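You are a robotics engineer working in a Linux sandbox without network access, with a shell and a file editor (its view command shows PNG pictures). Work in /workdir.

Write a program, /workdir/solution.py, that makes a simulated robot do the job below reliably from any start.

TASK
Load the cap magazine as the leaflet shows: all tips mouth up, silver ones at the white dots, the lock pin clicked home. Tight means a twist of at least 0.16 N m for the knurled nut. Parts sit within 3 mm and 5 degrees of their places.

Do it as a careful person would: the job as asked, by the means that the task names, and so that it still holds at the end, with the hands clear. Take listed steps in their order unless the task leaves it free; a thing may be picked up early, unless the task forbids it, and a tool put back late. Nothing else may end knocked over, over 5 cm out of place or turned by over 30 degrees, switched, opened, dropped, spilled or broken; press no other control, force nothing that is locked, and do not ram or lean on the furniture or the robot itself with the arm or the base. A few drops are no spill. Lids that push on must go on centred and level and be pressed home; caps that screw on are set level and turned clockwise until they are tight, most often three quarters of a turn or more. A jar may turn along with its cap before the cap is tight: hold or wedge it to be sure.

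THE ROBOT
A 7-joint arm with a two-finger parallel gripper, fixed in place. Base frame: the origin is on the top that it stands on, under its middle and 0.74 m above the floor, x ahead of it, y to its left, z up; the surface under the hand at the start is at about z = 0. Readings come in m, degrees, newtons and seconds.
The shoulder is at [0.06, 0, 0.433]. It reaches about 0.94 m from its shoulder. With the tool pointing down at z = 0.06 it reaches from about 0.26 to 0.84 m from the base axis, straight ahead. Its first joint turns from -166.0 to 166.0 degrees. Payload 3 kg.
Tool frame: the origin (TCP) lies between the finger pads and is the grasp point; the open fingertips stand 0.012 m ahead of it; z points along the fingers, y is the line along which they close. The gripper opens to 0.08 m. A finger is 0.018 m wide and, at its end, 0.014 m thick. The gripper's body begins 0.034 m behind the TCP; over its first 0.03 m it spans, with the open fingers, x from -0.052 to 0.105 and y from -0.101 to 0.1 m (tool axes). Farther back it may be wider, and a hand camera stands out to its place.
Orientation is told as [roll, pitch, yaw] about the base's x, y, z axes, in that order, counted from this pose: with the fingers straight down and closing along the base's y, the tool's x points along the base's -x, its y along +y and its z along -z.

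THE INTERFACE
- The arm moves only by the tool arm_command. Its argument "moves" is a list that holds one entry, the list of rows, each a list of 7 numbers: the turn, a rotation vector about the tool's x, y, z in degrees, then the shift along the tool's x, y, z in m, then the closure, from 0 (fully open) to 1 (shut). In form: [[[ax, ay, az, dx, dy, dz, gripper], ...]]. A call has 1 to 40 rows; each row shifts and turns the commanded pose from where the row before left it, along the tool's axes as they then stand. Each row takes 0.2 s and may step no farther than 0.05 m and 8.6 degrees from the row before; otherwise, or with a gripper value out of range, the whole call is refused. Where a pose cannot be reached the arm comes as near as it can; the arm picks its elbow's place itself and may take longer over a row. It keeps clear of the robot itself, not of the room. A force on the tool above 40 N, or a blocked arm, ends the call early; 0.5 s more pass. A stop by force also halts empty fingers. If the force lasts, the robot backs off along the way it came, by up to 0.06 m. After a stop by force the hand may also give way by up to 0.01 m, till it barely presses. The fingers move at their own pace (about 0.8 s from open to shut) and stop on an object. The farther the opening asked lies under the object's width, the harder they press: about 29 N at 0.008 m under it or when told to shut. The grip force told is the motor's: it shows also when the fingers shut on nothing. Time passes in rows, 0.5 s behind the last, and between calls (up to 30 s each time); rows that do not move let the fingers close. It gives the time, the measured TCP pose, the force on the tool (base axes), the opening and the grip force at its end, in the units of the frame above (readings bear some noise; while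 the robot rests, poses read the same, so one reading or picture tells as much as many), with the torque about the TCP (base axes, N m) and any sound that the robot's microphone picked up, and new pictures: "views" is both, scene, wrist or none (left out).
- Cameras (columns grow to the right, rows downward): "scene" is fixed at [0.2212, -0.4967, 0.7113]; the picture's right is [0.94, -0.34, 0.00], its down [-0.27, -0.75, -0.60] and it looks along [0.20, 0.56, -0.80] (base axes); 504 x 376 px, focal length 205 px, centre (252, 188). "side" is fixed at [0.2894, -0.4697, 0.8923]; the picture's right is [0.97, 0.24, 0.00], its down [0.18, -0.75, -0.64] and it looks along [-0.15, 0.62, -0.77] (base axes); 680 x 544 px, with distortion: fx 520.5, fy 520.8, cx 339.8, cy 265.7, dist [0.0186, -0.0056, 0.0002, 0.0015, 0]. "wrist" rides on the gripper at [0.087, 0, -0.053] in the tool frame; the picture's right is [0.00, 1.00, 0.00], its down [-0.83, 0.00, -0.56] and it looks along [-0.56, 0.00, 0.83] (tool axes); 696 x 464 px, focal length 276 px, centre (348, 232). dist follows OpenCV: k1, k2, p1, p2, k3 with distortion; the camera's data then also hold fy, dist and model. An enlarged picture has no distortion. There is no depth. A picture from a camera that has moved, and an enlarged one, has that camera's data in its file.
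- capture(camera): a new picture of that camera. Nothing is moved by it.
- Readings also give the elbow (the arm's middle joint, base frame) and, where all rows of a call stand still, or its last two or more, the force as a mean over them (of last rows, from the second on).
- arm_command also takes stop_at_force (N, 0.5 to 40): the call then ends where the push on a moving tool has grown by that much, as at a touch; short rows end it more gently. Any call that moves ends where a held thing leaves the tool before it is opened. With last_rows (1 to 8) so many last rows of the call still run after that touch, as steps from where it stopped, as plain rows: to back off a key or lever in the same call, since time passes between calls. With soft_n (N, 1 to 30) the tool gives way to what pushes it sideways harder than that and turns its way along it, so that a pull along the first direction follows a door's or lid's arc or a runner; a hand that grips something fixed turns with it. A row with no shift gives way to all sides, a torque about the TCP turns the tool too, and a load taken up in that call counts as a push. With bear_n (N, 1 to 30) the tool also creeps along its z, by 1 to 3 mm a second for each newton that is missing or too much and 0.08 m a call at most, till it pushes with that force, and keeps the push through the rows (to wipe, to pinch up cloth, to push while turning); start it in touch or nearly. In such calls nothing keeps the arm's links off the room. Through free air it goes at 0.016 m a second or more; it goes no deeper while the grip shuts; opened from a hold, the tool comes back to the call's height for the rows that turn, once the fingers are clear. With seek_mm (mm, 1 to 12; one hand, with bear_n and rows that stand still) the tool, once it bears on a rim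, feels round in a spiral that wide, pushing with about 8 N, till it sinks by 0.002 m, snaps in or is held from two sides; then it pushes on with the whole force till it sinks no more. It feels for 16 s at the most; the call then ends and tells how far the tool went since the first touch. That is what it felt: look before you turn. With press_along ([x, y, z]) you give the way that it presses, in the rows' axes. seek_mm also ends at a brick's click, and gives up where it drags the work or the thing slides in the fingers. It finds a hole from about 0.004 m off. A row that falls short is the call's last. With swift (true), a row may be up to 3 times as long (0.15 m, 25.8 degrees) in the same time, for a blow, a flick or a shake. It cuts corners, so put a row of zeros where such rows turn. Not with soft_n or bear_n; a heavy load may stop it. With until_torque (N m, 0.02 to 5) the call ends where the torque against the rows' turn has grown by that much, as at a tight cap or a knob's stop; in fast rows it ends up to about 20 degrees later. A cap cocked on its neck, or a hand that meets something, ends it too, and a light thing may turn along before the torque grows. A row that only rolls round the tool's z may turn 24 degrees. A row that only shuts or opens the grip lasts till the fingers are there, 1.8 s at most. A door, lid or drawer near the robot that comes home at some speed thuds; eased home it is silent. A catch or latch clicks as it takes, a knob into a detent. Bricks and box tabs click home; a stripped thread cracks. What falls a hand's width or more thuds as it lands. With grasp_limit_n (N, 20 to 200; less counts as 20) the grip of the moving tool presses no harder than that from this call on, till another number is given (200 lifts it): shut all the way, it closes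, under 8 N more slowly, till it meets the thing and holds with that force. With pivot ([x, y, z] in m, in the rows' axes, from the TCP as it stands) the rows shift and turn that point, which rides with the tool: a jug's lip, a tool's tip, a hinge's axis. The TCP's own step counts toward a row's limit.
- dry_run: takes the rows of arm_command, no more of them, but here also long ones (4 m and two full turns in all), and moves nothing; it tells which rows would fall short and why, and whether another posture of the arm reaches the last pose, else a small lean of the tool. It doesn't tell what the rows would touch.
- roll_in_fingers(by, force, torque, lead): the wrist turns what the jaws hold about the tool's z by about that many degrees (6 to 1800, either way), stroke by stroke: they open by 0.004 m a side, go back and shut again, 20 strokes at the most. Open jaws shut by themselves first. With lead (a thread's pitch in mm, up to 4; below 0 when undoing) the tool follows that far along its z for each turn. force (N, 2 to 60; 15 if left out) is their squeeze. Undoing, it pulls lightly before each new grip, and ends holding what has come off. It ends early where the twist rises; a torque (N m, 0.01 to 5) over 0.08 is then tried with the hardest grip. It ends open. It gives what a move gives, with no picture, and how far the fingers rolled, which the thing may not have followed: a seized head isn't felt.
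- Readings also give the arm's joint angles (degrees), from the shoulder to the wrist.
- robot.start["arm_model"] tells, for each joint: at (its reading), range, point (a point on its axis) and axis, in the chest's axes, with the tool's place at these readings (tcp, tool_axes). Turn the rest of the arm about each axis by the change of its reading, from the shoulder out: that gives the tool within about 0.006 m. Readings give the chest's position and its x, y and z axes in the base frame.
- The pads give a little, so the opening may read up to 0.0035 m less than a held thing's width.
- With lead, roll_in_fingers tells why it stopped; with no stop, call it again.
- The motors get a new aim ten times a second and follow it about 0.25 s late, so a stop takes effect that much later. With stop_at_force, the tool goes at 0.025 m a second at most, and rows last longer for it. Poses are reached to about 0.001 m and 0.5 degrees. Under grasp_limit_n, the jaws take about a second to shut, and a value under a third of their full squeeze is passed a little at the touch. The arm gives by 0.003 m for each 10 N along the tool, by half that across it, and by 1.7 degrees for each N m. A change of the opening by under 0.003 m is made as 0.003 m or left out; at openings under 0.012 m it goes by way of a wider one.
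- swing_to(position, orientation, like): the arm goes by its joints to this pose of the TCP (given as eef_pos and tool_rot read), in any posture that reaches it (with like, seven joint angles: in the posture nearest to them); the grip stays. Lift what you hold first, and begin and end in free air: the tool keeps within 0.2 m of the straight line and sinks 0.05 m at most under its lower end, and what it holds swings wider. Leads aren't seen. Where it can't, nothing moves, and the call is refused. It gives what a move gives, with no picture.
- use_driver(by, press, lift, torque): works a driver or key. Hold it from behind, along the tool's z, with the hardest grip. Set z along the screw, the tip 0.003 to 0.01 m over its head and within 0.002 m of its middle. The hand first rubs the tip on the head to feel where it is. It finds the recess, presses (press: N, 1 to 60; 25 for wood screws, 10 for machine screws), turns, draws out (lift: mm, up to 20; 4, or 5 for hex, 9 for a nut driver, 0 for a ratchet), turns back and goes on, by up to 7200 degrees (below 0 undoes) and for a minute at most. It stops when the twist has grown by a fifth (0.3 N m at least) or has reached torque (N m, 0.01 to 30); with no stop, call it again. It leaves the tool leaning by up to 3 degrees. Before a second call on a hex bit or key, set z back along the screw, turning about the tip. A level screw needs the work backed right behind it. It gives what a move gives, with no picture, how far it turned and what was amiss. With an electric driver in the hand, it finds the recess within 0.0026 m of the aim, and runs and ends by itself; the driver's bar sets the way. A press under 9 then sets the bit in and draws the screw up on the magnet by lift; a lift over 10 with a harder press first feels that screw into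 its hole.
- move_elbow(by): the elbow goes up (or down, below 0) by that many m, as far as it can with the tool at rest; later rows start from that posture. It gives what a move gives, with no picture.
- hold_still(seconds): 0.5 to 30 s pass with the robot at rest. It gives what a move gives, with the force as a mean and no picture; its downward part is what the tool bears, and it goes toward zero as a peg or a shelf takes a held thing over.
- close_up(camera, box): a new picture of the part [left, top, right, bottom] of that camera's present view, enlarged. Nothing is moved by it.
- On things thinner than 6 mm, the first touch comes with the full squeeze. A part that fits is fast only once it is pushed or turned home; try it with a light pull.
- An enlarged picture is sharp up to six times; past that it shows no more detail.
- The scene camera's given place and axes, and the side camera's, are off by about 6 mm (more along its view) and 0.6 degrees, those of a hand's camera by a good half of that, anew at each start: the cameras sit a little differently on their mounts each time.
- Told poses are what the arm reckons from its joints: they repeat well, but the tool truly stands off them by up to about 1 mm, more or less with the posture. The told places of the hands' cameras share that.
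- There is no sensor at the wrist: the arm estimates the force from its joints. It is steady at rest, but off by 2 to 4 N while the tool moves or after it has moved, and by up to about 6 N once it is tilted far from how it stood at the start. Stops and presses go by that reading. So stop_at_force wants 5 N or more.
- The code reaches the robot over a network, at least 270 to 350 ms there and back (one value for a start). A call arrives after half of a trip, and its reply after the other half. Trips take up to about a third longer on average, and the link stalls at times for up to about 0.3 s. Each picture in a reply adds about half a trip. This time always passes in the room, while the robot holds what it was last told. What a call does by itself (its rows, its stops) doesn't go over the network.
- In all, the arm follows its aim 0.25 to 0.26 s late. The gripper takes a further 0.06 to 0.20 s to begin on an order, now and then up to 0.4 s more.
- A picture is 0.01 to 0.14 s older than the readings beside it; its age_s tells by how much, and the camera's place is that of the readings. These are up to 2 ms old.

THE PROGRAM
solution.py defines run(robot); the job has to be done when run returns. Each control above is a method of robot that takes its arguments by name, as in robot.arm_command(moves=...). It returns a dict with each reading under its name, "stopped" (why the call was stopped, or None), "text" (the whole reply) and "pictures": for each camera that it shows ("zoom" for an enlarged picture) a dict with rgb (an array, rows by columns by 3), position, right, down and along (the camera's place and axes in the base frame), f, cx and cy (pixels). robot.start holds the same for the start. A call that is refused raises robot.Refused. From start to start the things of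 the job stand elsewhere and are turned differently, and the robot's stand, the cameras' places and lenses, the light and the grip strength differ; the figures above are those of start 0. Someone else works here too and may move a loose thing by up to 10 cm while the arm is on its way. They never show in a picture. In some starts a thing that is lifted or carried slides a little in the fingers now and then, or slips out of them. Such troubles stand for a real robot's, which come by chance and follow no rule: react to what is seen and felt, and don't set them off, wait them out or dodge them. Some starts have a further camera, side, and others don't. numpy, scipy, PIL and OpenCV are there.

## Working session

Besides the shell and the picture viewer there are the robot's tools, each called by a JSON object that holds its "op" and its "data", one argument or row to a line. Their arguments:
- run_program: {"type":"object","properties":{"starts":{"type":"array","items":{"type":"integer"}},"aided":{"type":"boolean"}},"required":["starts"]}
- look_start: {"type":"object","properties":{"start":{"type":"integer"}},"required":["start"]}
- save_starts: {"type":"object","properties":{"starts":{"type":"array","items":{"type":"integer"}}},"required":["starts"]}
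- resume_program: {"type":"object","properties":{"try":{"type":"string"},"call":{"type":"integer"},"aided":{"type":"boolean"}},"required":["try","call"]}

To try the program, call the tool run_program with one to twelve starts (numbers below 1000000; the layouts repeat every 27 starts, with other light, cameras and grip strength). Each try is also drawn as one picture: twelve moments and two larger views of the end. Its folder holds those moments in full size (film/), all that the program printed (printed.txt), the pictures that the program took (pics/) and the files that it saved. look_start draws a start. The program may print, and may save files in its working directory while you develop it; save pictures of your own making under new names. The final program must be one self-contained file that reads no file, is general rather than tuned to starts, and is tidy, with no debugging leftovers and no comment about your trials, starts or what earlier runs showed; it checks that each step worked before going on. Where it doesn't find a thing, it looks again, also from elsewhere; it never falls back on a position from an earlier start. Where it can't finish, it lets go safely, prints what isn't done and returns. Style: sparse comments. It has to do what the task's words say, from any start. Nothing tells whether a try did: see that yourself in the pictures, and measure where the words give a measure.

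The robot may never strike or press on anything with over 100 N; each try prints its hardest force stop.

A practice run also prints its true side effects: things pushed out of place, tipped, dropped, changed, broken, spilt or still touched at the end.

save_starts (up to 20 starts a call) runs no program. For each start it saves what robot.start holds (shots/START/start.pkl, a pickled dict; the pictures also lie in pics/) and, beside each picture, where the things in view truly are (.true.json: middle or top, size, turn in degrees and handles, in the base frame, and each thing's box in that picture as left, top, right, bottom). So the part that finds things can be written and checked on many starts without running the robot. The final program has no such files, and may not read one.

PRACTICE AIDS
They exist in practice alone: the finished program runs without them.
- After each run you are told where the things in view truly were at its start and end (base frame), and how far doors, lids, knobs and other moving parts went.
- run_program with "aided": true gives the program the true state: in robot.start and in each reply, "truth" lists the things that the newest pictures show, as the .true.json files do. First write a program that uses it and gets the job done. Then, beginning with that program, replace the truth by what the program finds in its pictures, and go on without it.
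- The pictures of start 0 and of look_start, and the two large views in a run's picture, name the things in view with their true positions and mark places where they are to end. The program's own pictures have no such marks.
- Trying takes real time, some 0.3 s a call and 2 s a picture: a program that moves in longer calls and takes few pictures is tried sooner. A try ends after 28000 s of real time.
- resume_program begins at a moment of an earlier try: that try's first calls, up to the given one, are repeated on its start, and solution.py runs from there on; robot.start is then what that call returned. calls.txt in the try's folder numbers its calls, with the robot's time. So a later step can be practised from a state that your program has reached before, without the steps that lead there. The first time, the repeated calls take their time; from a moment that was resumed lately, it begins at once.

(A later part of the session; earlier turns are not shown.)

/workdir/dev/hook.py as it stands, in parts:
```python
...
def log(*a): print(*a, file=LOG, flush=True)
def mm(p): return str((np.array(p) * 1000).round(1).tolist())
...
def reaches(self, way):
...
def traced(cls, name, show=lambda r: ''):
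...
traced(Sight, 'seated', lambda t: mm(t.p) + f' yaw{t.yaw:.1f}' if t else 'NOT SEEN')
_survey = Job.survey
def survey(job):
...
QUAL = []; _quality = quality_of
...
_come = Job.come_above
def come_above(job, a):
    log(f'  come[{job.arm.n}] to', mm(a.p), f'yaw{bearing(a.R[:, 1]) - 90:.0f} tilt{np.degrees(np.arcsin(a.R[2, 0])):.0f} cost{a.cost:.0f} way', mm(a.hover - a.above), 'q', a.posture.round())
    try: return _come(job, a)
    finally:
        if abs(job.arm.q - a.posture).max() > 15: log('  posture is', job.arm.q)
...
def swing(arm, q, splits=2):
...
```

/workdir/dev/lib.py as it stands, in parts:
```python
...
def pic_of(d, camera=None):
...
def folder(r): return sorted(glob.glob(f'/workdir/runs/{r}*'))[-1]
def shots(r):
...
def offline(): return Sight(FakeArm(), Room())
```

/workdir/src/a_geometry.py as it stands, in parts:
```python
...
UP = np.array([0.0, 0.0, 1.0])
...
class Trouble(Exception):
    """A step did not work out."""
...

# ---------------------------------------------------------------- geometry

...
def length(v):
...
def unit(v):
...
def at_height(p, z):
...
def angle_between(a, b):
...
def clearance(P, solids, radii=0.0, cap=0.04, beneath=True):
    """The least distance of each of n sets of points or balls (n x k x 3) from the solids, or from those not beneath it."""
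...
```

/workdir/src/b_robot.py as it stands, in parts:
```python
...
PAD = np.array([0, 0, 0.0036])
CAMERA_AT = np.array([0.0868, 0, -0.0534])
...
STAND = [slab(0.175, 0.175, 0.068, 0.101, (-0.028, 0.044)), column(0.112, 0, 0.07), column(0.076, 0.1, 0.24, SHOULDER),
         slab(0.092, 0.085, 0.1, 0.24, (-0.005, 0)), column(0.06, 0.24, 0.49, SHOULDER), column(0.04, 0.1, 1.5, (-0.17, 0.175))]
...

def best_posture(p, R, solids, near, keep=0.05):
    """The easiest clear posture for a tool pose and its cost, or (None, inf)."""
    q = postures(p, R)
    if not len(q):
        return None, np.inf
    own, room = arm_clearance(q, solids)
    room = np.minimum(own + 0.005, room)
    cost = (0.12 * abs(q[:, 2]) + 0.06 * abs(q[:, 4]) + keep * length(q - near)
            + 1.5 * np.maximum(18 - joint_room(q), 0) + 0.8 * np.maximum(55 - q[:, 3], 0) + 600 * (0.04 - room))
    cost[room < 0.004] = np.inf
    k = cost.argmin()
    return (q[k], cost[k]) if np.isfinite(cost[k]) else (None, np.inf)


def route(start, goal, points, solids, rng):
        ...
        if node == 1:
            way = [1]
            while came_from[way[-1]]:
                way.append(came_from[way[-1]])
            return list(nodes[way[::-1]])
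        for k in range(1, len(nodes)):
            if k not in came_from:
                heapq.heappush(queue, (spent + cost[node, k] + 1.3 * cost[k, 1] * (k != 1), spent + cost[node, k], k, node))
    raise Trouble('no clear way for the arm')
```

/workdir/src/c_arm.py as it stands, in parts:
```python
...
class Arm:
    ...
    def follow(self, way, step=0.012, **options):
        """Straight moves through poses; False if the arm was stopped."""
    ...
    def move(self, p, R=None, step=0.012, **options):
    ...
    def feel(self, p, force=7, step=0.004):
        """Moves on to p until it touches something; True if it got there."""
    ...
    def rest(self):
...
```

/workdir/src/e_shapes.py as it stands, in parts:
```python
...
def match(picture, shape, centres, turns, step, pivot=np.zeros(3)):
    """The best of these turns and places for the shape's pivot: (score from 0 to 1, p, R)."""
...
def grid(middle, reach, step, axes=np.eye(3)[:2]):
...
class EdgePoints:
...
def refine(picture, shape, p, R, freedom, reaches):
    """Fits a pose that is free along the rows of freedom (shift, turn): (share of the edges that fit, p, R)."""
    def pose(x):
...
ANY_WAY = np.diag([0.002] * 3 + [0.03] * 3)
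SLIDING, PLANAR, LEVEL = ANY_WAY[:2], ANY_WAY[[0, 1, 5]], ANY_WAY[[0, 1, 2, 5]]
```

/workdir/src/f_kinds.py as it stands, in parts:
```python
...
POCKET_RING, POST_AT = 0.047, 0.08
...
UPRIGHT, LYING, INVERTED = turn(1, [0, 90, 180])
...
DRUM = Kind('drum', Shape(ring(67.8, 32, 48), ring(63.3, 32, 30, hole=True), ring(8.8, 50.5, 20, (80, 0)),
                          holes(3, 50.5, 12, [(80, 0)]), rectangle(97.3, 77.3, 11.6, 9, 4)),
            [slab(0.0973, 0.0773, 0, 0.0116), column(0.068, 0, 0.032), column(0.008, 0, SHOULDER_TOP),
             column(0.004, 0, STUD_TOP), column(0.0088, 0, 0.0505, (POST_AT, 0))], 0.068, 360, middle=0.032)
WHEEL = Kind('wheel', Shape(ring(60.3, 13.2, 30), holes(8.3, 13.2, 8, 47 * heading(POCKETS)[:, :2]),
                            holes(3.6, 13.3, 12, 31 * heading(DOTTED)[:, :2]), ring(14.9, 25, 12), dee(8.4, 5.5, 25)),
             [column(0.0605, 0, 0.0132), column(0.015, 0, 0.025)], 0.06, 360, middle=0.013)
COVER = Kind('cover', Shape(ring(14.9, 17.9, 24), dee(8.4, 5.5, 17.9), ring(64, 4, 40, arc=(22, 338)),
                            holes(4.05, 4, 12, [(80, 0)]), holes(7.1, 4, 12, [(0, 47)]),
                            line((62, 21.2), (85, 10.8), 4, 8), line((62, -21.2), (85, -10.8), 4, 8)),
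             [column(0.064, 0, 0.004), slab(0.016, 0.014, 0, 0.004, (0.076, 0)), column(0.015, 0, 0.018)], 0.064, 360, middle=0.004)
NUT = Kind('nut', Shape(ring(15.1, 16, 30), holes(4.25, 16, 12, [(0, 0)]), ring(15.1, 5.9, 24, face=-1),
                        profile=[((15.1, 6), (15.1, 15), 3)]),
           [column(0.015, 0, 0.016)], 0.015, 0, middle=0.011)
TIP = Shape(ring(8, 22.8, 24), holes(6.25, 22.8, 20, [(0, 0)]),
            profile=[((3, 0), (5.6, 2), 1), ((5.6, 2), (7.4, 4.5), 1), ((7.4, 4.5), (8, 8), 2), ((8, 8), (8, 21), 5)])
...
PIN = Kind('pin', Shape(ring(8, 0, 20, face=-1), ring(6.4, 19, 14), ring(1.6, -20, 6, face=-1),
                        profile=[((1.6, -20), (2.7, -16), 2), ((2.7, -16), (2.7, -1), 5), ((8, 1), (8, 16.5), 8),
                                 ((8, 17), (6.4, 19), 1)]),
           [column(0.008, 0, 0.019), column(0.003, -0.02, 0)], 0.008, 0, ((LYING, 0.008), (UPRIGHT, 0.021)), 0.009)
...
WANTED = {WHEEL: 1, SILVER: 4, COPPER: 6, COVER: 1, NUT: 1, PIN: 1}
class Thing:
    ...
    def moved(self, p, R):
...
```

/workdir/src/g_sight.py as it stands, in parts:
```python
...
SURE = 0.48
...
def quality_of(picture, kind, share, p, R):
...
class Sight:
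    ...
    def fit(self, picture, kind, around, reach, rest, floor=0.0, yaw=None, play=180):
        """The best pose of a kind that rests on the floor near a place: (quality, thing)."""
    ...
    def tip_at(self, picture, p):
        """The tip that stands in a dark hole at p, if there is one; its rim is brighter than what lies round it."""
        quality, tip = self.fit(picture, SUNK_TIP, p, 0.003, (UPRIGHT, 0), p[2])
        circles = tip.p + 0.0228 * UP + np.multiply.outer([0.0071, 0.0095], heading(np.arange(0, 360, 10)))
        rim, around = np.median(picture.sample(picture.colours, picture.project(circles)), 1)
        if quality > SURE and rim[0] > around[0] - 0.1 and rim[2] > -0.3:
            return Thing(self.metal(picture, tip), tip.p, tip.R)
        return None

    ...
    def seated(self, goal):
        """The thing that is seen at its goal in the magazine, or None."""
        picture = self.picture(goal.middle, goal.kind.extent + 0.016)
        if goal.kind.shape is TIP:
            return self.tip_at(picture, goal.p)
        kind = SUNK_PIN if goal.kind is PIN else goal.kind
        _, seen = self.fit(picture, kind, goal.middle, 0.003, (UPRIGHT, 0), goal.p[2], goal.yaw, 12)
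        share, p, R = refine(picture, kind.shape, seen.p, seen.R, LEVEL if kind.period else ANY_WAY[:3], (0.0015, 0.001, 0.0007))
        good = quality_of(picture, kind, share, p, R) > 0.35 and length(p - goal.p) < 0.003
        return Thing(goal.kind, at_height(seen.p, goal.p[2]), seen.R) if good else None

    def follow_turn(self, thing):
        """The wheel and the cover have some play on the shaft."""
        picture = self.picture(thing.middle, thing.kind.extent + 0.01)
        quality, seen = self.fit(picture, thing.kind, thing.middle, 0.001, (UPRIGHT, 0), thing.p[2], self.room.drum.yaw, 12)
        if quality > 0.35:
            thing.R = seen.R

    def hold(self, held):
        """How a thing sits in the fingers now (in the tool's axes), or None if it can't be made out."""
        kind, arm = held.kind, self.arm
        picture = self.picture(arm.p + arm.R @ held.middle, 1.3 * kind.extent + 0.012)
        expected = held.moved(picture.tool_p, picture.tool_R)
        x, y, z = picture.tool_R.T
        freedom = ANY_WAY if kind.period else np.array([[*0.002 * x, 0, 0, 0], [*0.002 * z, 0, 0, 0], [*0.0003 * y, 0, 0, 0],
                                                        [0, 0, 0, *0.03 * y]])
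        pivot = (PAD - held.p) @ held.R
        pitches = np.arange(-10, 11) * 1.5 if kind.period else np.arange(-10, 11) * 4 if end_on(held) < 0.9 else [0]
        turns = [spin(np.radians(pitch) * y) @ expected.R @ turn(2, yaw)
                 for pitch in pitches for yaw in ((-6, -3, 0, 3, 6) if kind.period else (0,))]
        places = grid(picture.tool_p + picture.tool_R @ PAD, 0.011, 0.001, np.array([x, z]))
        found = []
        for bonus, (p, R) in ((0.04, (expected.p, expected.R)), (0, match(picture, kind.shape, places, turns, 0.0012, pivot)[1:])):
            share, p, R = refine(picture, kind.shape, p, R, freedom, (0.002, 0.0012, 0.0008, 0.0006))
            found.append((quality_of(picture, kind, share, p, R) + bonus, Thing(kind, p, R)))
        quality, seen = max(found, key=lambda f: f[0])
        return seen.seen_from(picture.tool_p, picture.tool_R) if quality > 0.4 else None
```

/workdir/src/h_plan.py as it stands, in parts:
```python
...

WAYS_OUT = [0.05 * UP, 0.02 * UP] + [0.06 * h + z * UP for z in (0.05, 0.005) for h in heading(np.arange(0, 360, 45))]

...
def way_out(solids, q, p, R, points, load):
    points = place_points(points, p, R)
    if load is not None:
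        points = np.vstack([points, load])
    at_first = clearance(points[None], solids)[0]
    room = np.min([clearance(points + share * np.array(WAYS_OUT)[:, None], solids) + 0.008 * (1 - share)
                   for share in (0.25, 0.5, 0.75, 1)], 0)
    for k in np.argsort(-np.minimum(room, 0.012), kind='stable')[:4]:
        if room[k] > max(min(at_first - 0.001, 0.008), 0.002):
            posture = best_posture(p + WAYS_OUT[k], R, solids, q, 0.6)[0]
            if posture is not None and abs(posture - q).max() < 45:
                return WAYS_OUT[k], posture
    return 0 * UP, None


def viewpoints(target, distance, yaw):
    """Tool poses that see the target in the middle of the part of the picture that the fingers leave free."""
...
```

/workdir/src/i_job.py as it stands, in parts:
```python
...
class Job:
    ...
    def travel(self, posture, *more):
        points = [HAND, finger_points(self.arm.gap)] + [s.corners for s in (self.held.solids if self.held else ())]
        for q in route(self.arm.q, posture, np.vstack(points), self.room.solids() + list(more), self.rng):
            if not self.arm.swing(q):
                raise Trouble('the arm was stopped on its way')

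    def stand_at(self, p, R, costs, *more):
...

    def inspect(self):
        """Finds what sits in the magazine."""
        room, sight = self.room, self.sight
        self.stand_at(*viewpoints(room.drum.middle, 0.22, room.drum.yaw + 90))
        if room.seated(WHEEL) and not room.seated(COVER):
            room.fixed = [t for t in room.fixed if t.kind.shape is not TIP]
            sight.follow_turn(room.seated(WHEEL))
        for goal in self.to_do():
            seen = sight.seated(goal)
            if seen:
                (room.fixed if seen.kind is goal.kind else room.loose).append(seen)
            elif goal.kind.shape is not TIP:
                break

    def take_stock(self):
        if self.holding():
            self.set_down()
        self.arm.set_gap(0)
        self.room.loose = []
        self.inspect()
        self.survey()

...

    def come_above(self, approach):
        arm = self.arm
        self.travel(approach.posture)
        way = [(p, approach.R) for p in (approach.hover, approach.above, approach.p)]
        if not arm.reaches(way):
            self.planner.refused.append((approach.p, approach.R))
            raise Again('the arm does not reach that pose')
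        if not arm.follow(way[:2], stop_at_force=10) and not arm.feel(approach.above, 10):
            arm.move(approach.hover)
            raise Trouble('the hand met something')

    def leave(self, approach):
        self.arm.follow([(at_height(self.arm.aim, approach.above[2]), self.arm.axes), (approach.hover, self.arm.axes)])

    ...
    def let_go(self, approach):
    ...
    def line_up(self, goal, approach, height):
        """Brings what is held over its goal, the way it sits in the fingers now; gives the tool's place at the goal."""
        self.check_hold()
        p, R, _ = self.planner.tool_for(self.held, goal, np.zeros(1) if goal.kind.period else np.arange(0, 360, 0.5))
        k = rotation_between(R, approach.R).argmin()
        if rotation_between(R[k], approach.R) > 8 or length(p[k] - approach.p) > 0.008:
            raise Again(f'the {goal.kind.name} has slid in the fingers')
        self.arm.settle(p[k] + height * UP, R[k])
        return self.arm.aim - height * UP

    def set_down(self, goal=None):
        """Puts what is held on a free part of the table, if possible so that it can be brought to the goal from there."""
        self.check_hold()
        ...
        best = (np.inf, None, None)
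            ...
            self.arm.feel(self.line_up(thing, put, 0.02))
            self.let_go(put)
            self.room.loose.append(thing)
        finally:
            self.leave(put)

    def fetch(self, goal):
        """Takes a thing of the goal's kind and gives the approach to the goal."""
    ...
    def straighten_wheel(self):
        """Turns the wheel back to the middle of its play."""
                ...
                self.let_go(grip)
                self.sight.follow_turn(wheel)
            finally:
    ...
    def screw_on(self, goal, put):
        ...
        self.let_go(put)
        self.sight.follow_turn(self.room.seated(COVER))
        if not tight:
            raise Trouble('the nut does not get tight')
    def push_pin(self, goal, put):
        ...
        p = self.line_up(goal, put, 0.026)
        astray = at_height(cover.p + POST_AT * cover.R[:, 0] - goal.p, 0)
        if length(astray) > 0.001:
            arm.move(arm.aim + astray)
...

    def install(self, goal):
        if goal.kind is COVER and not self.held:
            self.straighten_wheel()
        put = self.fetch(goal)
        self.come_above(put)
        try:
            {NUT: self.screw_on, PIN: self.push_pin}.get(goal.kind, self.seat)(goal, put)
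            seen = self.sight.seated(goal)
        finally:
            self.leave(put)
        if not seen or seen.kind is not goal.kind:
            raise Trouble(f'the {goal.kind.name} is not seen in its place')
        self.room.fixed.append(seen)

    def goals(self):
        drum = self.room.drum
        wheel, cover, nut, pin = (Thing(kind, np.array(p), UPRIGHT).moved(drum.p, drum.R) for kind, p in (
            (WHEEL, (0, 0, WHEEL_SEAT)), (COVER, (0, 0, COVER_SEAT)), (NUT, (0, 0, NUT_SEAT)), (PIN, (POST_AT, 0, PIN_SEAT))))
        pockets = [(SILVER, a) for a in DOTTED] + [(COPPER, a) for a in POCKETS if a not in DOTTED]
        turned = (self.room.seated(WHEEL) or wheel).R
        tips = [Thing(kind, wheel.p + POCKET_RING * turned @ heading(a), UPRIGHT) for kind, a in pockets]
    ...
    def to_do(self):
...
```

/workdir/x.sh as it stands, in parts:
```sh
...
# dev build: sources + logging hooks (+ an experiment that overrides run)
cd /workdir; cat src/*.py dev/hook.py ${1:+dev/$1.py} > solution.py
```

```bash
cd /workdir && python3 - <<'E'
s=open('src/g_sight.py').read()
s=s.replace("rim[0] > around[0] - 0.1 and rim[2] > -0.3:","rim[0] > around[0] - 0.12 and rim[1] < 2:")
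s=s.replace("p, R) > 0.35 and length(p - goal.p) < 0.003","p, R) > 0.55 and length(p - goal.p) < 0.004")
s=s.replace("_, seen = self.fit(picture, kind, goal.middle, 0.003, (UPRIGHT, 0), goal.p[2], goal.yaw, 12)","_, seen = self.fit(picture, kind, goal.middle, 0.004, (UPRIGHT, 0), goal.p[2], goal.yaw, 12)")
a=s.index("    def follow_turn"); b=s.index("    def hold(")
s=s[:a]+'''    def drift(self, thing):
        """How far a part of the magazine appears from its place in this posture; notes how it has turned in its play."""
        kind = thing.kind
        picture = self.picture(thing.middle, kind.extent + 0.01)
        _, seen = self.fit(picture, kind, thing.middle, 0.004, (UPRIGHT, 0), thing.p[2], self.room.drum.yaw, 0 if kind is DRUM else 12)
        share, p, R = refine(picture, kind.shape, seen.p, seen.R, LEVEL, (0.002, 0.0015, 0.001, 0.0007))
        if quality_of(picture, kind, share, p, R) < SURE or length(p - thing.p) > 0.006:
            return 0 * UP
        if kind is not DRUM:
            thing.R = R
        return p - thing.p

'''+s[b:]
s=s.replace("""        freedom = ANY_WAY if kind.period else np.array([[*0.002 * x, 0, 0, 0], [*0.002 * z, 0, 0, 0], [*0.0003 * y, 0, 0, 0],
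                                                        [0, 0, 0, *0.03 * y]])
""","""        ray = picture.tool_R @ unit(PAD - CAMERA_AT)
        freedom = ANY_WAY if kind.period else np.array([[*0.002 * z, 0, 0, 0], [*0.00015 * ray, 0, 0, 0], [*0.0003 * y, 0, 0, 0],
                                                        [0, 0, 0, *0.03 * y]])
""")
s=s.replace("""        places = grid(picture.tool_p + picture.tool_R @ PAD, 0.011, 0.001, np.array([x, z]))
""","""        places = grid(picture.tool_p + picture.tool_R @ PAD, 0.011, 0.001, np.array([x * bool(kind.period), z]))
""")
open('src/g_sight.py','w').write(s)

s=open('src/h_plan.py').read()
s=s.replace("WAYS_OUT = [0.05 * UP, 0.02 * UP] + [0.06 * h + z * UP for z in (0.05, 0.005)","WAYS_OUT = [0.035 * UP, 0.02 * UP] + [0.06 * h + z * UP for z in (0.035, 0.005)")
s=s.replace("""    at_first = clearance(points[None], solids)[0]
    room = np.min([clearance(points + share * np.array(WAYS_OUT)[:, None], solids) + 0.008 * (1 - share)
                   for share in (0.25, 0.5, 0.75, 1)], 0)
    for k in np.argsort(-np.minimum(room, 0.012), kind='stable')[:4]:
""","""    at_first = clearance(points[None], solids)[0]
    ends = np.array(WAYS_OUT)[:, None]
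    room = np.min([clearance(points + share * ends, solids) + 0.008 * (1 - share) for share in (0.25, 0.5, 0.75, 1)], 0)
    ease = np.minimum(np.minimum(room, 0.012), clearance(points + ends, STAND) / 3)
    for k in np.argsort(-ease, kind='stable')[:4]:
""")
open('src/h_plan.py','w').write(s)
s=open('src/b_robot.py').read()
s=s.replace("keep=0.05)","keep=0.07)")
open('src/b_robot.py','w').write(s)

s=open('src/i_job.py').read()
s=s.replace("""            if not self.arm.swing(q):
                raise Trouble('the arm was stopped on its way')
""","""            if not self.arm.swing(q):
                raise (OutOfReach if 'out of reach' in (self.arm.stopped or 'out of reach') else Trouble)('the arm was stopped on its way')
""")
a=s.index("    def come_above"); b=s.index("    def leave")
s=s[:a]+'''    def come_above(self, approach, landmark=None):
        """Gives how far the landmark appears from its place on arrival."""
        arm = self.arm
        way = [(p, approach.R) for p in (approach.hover, approach.above, approach.p)]
        try:
            self.travel(approach.posture)
            if not arm.reaches(way):
                raise OutOfReach('the arm does not reach that pose')
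        except OutOfReach:
            self.planner.refused.append((approach.p, approach.R))
            raise
        drift = 0 * UP
        if landmark:
            arm.rest()
            drift = self.sight.drift(landmark)
        if not arm.follow(way[:2], stop_at_force=10) and not arm.feel(approach.above, 10):
            arm.move(approach.hover)
            raise Trouble('the hand met something')
        return drift

'''+s[b:]
a=s.index("    def inspect"); b=s.index("    def take_stock")
s=s[:a]+'''    def inspect(self):
        """Finds what sits in the magazine."""
        room, sight = self.room, self.sight
        self.stand_at(*viewpoints(room.drum.middle, 0.22, room.drum.yaw + 90))
        wheel = room.seated(WHEEL)
        if wheel and not room.seated(COVER):
            sight.drift(wheel)
            room.fixed = [t for t in room.fixed if t.kind.shape is not TIP]
        for goal in self.to_do():
            if goal.kind.shape is not TIP and goal.kind is not self.to_do()[0].kind:
                break
            seen = sight.seated(goal)
            if seen:
                (room.fixed if seen.kind is goal.kind else room.loose).append(seen)

'''+s[b:]
s=s.replace("""        self.let_go(put)
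        if goal.kind.shape is TIP:
            self.sight.follow_turn(self.room.seated(WHEEL))
""","""        self.let_go(put)
""")
s=s.replace("self.sight.follow_turn(wheel)","self.sight.drift(wheel)")
s=s.replace("        self.sight.follow_turn(self.room.seated(COVER))\n","")
s=s.replace("""        astray = at_height(cover.p + POST_AT * cover.R[:, 0] - goal.p, 0)
""","""        astray = POST_AT * (cover.R - self.room.drum.R)[:, 0]
""")
a=s.index("    def install"); b=s.index("    def goals")
s=s[:a]+'''    def install(self, goal):
        room, kind = self.room, goal.kind
        if kind is COVER and not self.held:
            self.inspect()
            if self.to_do()[0].kind is not COVER:
                raise Trouble('a pocket is not filled as it should be')
            self.straighten_wheel()
        put = self.fetch(goal)
        drift = self.come_above(put, room.seated(COVER) or room.seated(WHEEL) or room.drum)
        goal = self.to_do()[0]
        try:
            {NUT: self.screw_on, PIN: self.push_pin}.get(kind, self.seat)(goal.moved(drift, UPRIGHT), put)
            seen = self.sight.seated(goal.moved(drift, UPRIGHT))
        finally:
            self.leave(put)
        if not seen or seen.kind is not kind:
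            raise Trouble(f'the {kind.name} is not seen in its place')
        room.fixed.append(Thing(kind, goal.p, seen.R))

'''+s[b:]
s=s.replace("length(p[k] - approach.p) > 0.008:","length(p[k] - approach.p) > 0.01:")
open('src/i_job.py','w').write(s)
s=open('src/a_geometry.py').read()
s=s.replace("""# ---------------------------------------------------------------- geometry""","""class OutOfReach(Again):
    \"\"\"The arm can't take a pose.\"\"\"


# ---------------------------------------------------------------- geometry""")
open('src/a_geometry.py','w').write(s)
s=open('src/b_robot.py').read()
s=s.replace("raise Trouble('no clear way for the arm')","raise OutOfReach('no clear way for the arm')")
open('src/b_robot.py','w').write(s)
s=open('dev/hook.py').read()
s=s.replace("def come_above(job, a):","def come_above(job, a, *m):").replace("try: return _come(job, a)","try: return _come(job, a, *m)")
s=s.replace("_survey = Job.survey","traced(Sight, 'drift', lambda d: mm(d) + f' q{QUAL[-1]:.2f}')\n_survey = Job.survey")
open('dev/hook.py','w').write(s)
E
cat > tmp/t7.py <<'E'
# replays in-hand fits offline from the pose that the grip promised
exec(open('/workdir/dev/lib.py').read())
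import re
K={k.name:k for k in WANTED}
for r in sys.argv[1:]:
    S=shots(r); first=True
    for l in open(folder(r)+'/log.txt'):
        if l.startswith('take'): first=True
        m=re.match(r'  hold\[(\d+)\] (.*) moved (\[.*?\]) turned (\[.*?\]) now (\[.*?\])',l)
        if not m or 'tip' not in m[2] and m[2]!='nut': continue
        d=S[int(m[1])]; kind=K[m[2]]; pic=pic_of(d); sg=offline(); sg.picture=lambda *a: pic
        t=min(d['truth'],key=lambda t:length(np.array(t['centre'])-d['arm_p']))
        if first:
            R=d['arm_R'].T; mid=(np.array(eval(m[5]))-np.array(eval(m[3])))/1000; held=Thing(kind,mid-R@kind.middle,R); h0=held
        if first and t['tilt']>45: skip=True
        elif first: skip=False
        first=False
        if skip: continue
        class A: p=d['arm_p']; R=d['arm_R']
        sg.arm=A; held=sg.hold(held) or held
        pitch=np.degrees(Rotation.from_matrix(held.R@h0.R.T).as_rotvec()[1]); w=angle_between(d['arm_R']@held.R[:,2],UP)
        e=(held.middle-h0.middle)*1000
        if abs(e).max()>1.2 or abs(pitch)>2.5: print(r[4:],m[1],m[2][:3],'moved',e.round(1),'pitch %.1f'%pitch,'world tilt %.0f'%w,'true',t['tilt'],'| old',m[3])
E
python3 tmp/t7.py 030_start24 030_start23 030_start15
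```

```text
start24 212 sil moved [-0.1 -0.4  2.4] pitch 0.4 world tilt 3 true 3 | old [-1.7, -0.3, 2.9]
start24 238 cop moved [ 0.2 -0.5  2.6] pitch -0.6 world tilt 0 true 1 | old [0.3, -0.1, 1.5]
start24 264 cop moved [ 0.  -0.5  1.2] pitch -0.0 world tilt 0 true 0 | old [-0.6, -0.0, 0.5]
start24 285 cop moved [-1.6 -0.4  1.7] pitch -0.3 world tilt 0 true 2 | old [-0.7, -0.1, 1.2]
start24 559 cop moved [-0.7 -0.5  1.2] pitch 2.9 world tilt 3 true 1 | old [-0.5, -0.1, 0.4]
start24 564 cop moved [-0.7 -0.5  1.2] pitch 2.9 world tilt 1 true 3 | old [-0.1, 0.0, 0.1]
start24 656 cop moved [-0.7 -0.5  0.9] pitch 2.6 world tilt 1 true 2 | old [-0.1, 0.1, 0.2]
start23 127 sil moved [-0.6 -0.1  0.5] pitch 3.1 world tilt 3 true 0 | old [-0.2, -0.1, 0.2]
start23 132 sil moved [-0.6 -0.   0.6] pitch 3.3 world tilt 0 true 3 | old [0.1, -0.0, -0.0]
start23 157 sil moved [-0.6 -0.1  0.7] pitch 3.2 world tilt 3 true 0 | old [-0.2, -0.1, 0.3]
start23 163 sil moved [-0.6 -0.1  0.8] pitch 3.5 world tilt 0 true 3 | old [0.1, -0.0, -0.1]
start23 239 sil moved [-0.5 -0.3 -0.1] pitch 2.6 world tilt 3 true 2 | old [0.1, -0.3, -0.6]
start23 244 sil moved [-0.7 -0.3  0.4] pitch 3.7 world tilt 2 true 3 | old [-0.3, 0.0, 0.4]
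start23 352 cop moved [-0.7 -0.1  0.4] pitch 2.9 world tilt 2 true 1 | old [-0.7, 0.0, 0.7]
start15 133 sil moved [-0.6  0.2  0.3] pitch 2.7 world tilt 2 true 1 | old [-1.9, -0.0, 1.6]
```

```bash
cd /workdir && ls && wc -l src/*.py dev/*.py && cat x.sh
```

```text
dev
pics
runs
shots
solution.py
src
start0
tmp
x.sh
   134 src/a_geometry.py
   166 src/b_robot.py
   113 src/c_arm.py
   104 src/d_picture.py
   132 src/e_shapes.py
   115 src/f_kinds.py
   274 src/g_sight.py
   190 src/h_plan.py
   365 src/i_job.py
    62 dev/base.py
    26 dev/chk.py
    28 dev/common.py
    20 dev/e1.py
    12 dev/e10.py
     9 dev/e11.py
    25 dev/e2.py
    20 dev/e3.py
    25 dev/e4.py
    31 dev/e5.py
    28 dev/e6.py
    38 dev/e7.py
     5 dev/e8.py
    36 dev/e9.py
    58 dev/fit.py
   102 dev/hook.py
    37 dev/kin.py
    36 dev/lib.py
    13 dev/mklay.py
    20 dev/plan.py
     8 dev/s1.py
    16 dev/s2.py
    20 dev/sum.py
  2268 total
#!/bin/bash
# dev build: sources + logging hooks (+ an experiment that overrides run)
cd /workdir; cat src/*.py dev/hook.py ${1:+dev/$1.py} > solution.py
```

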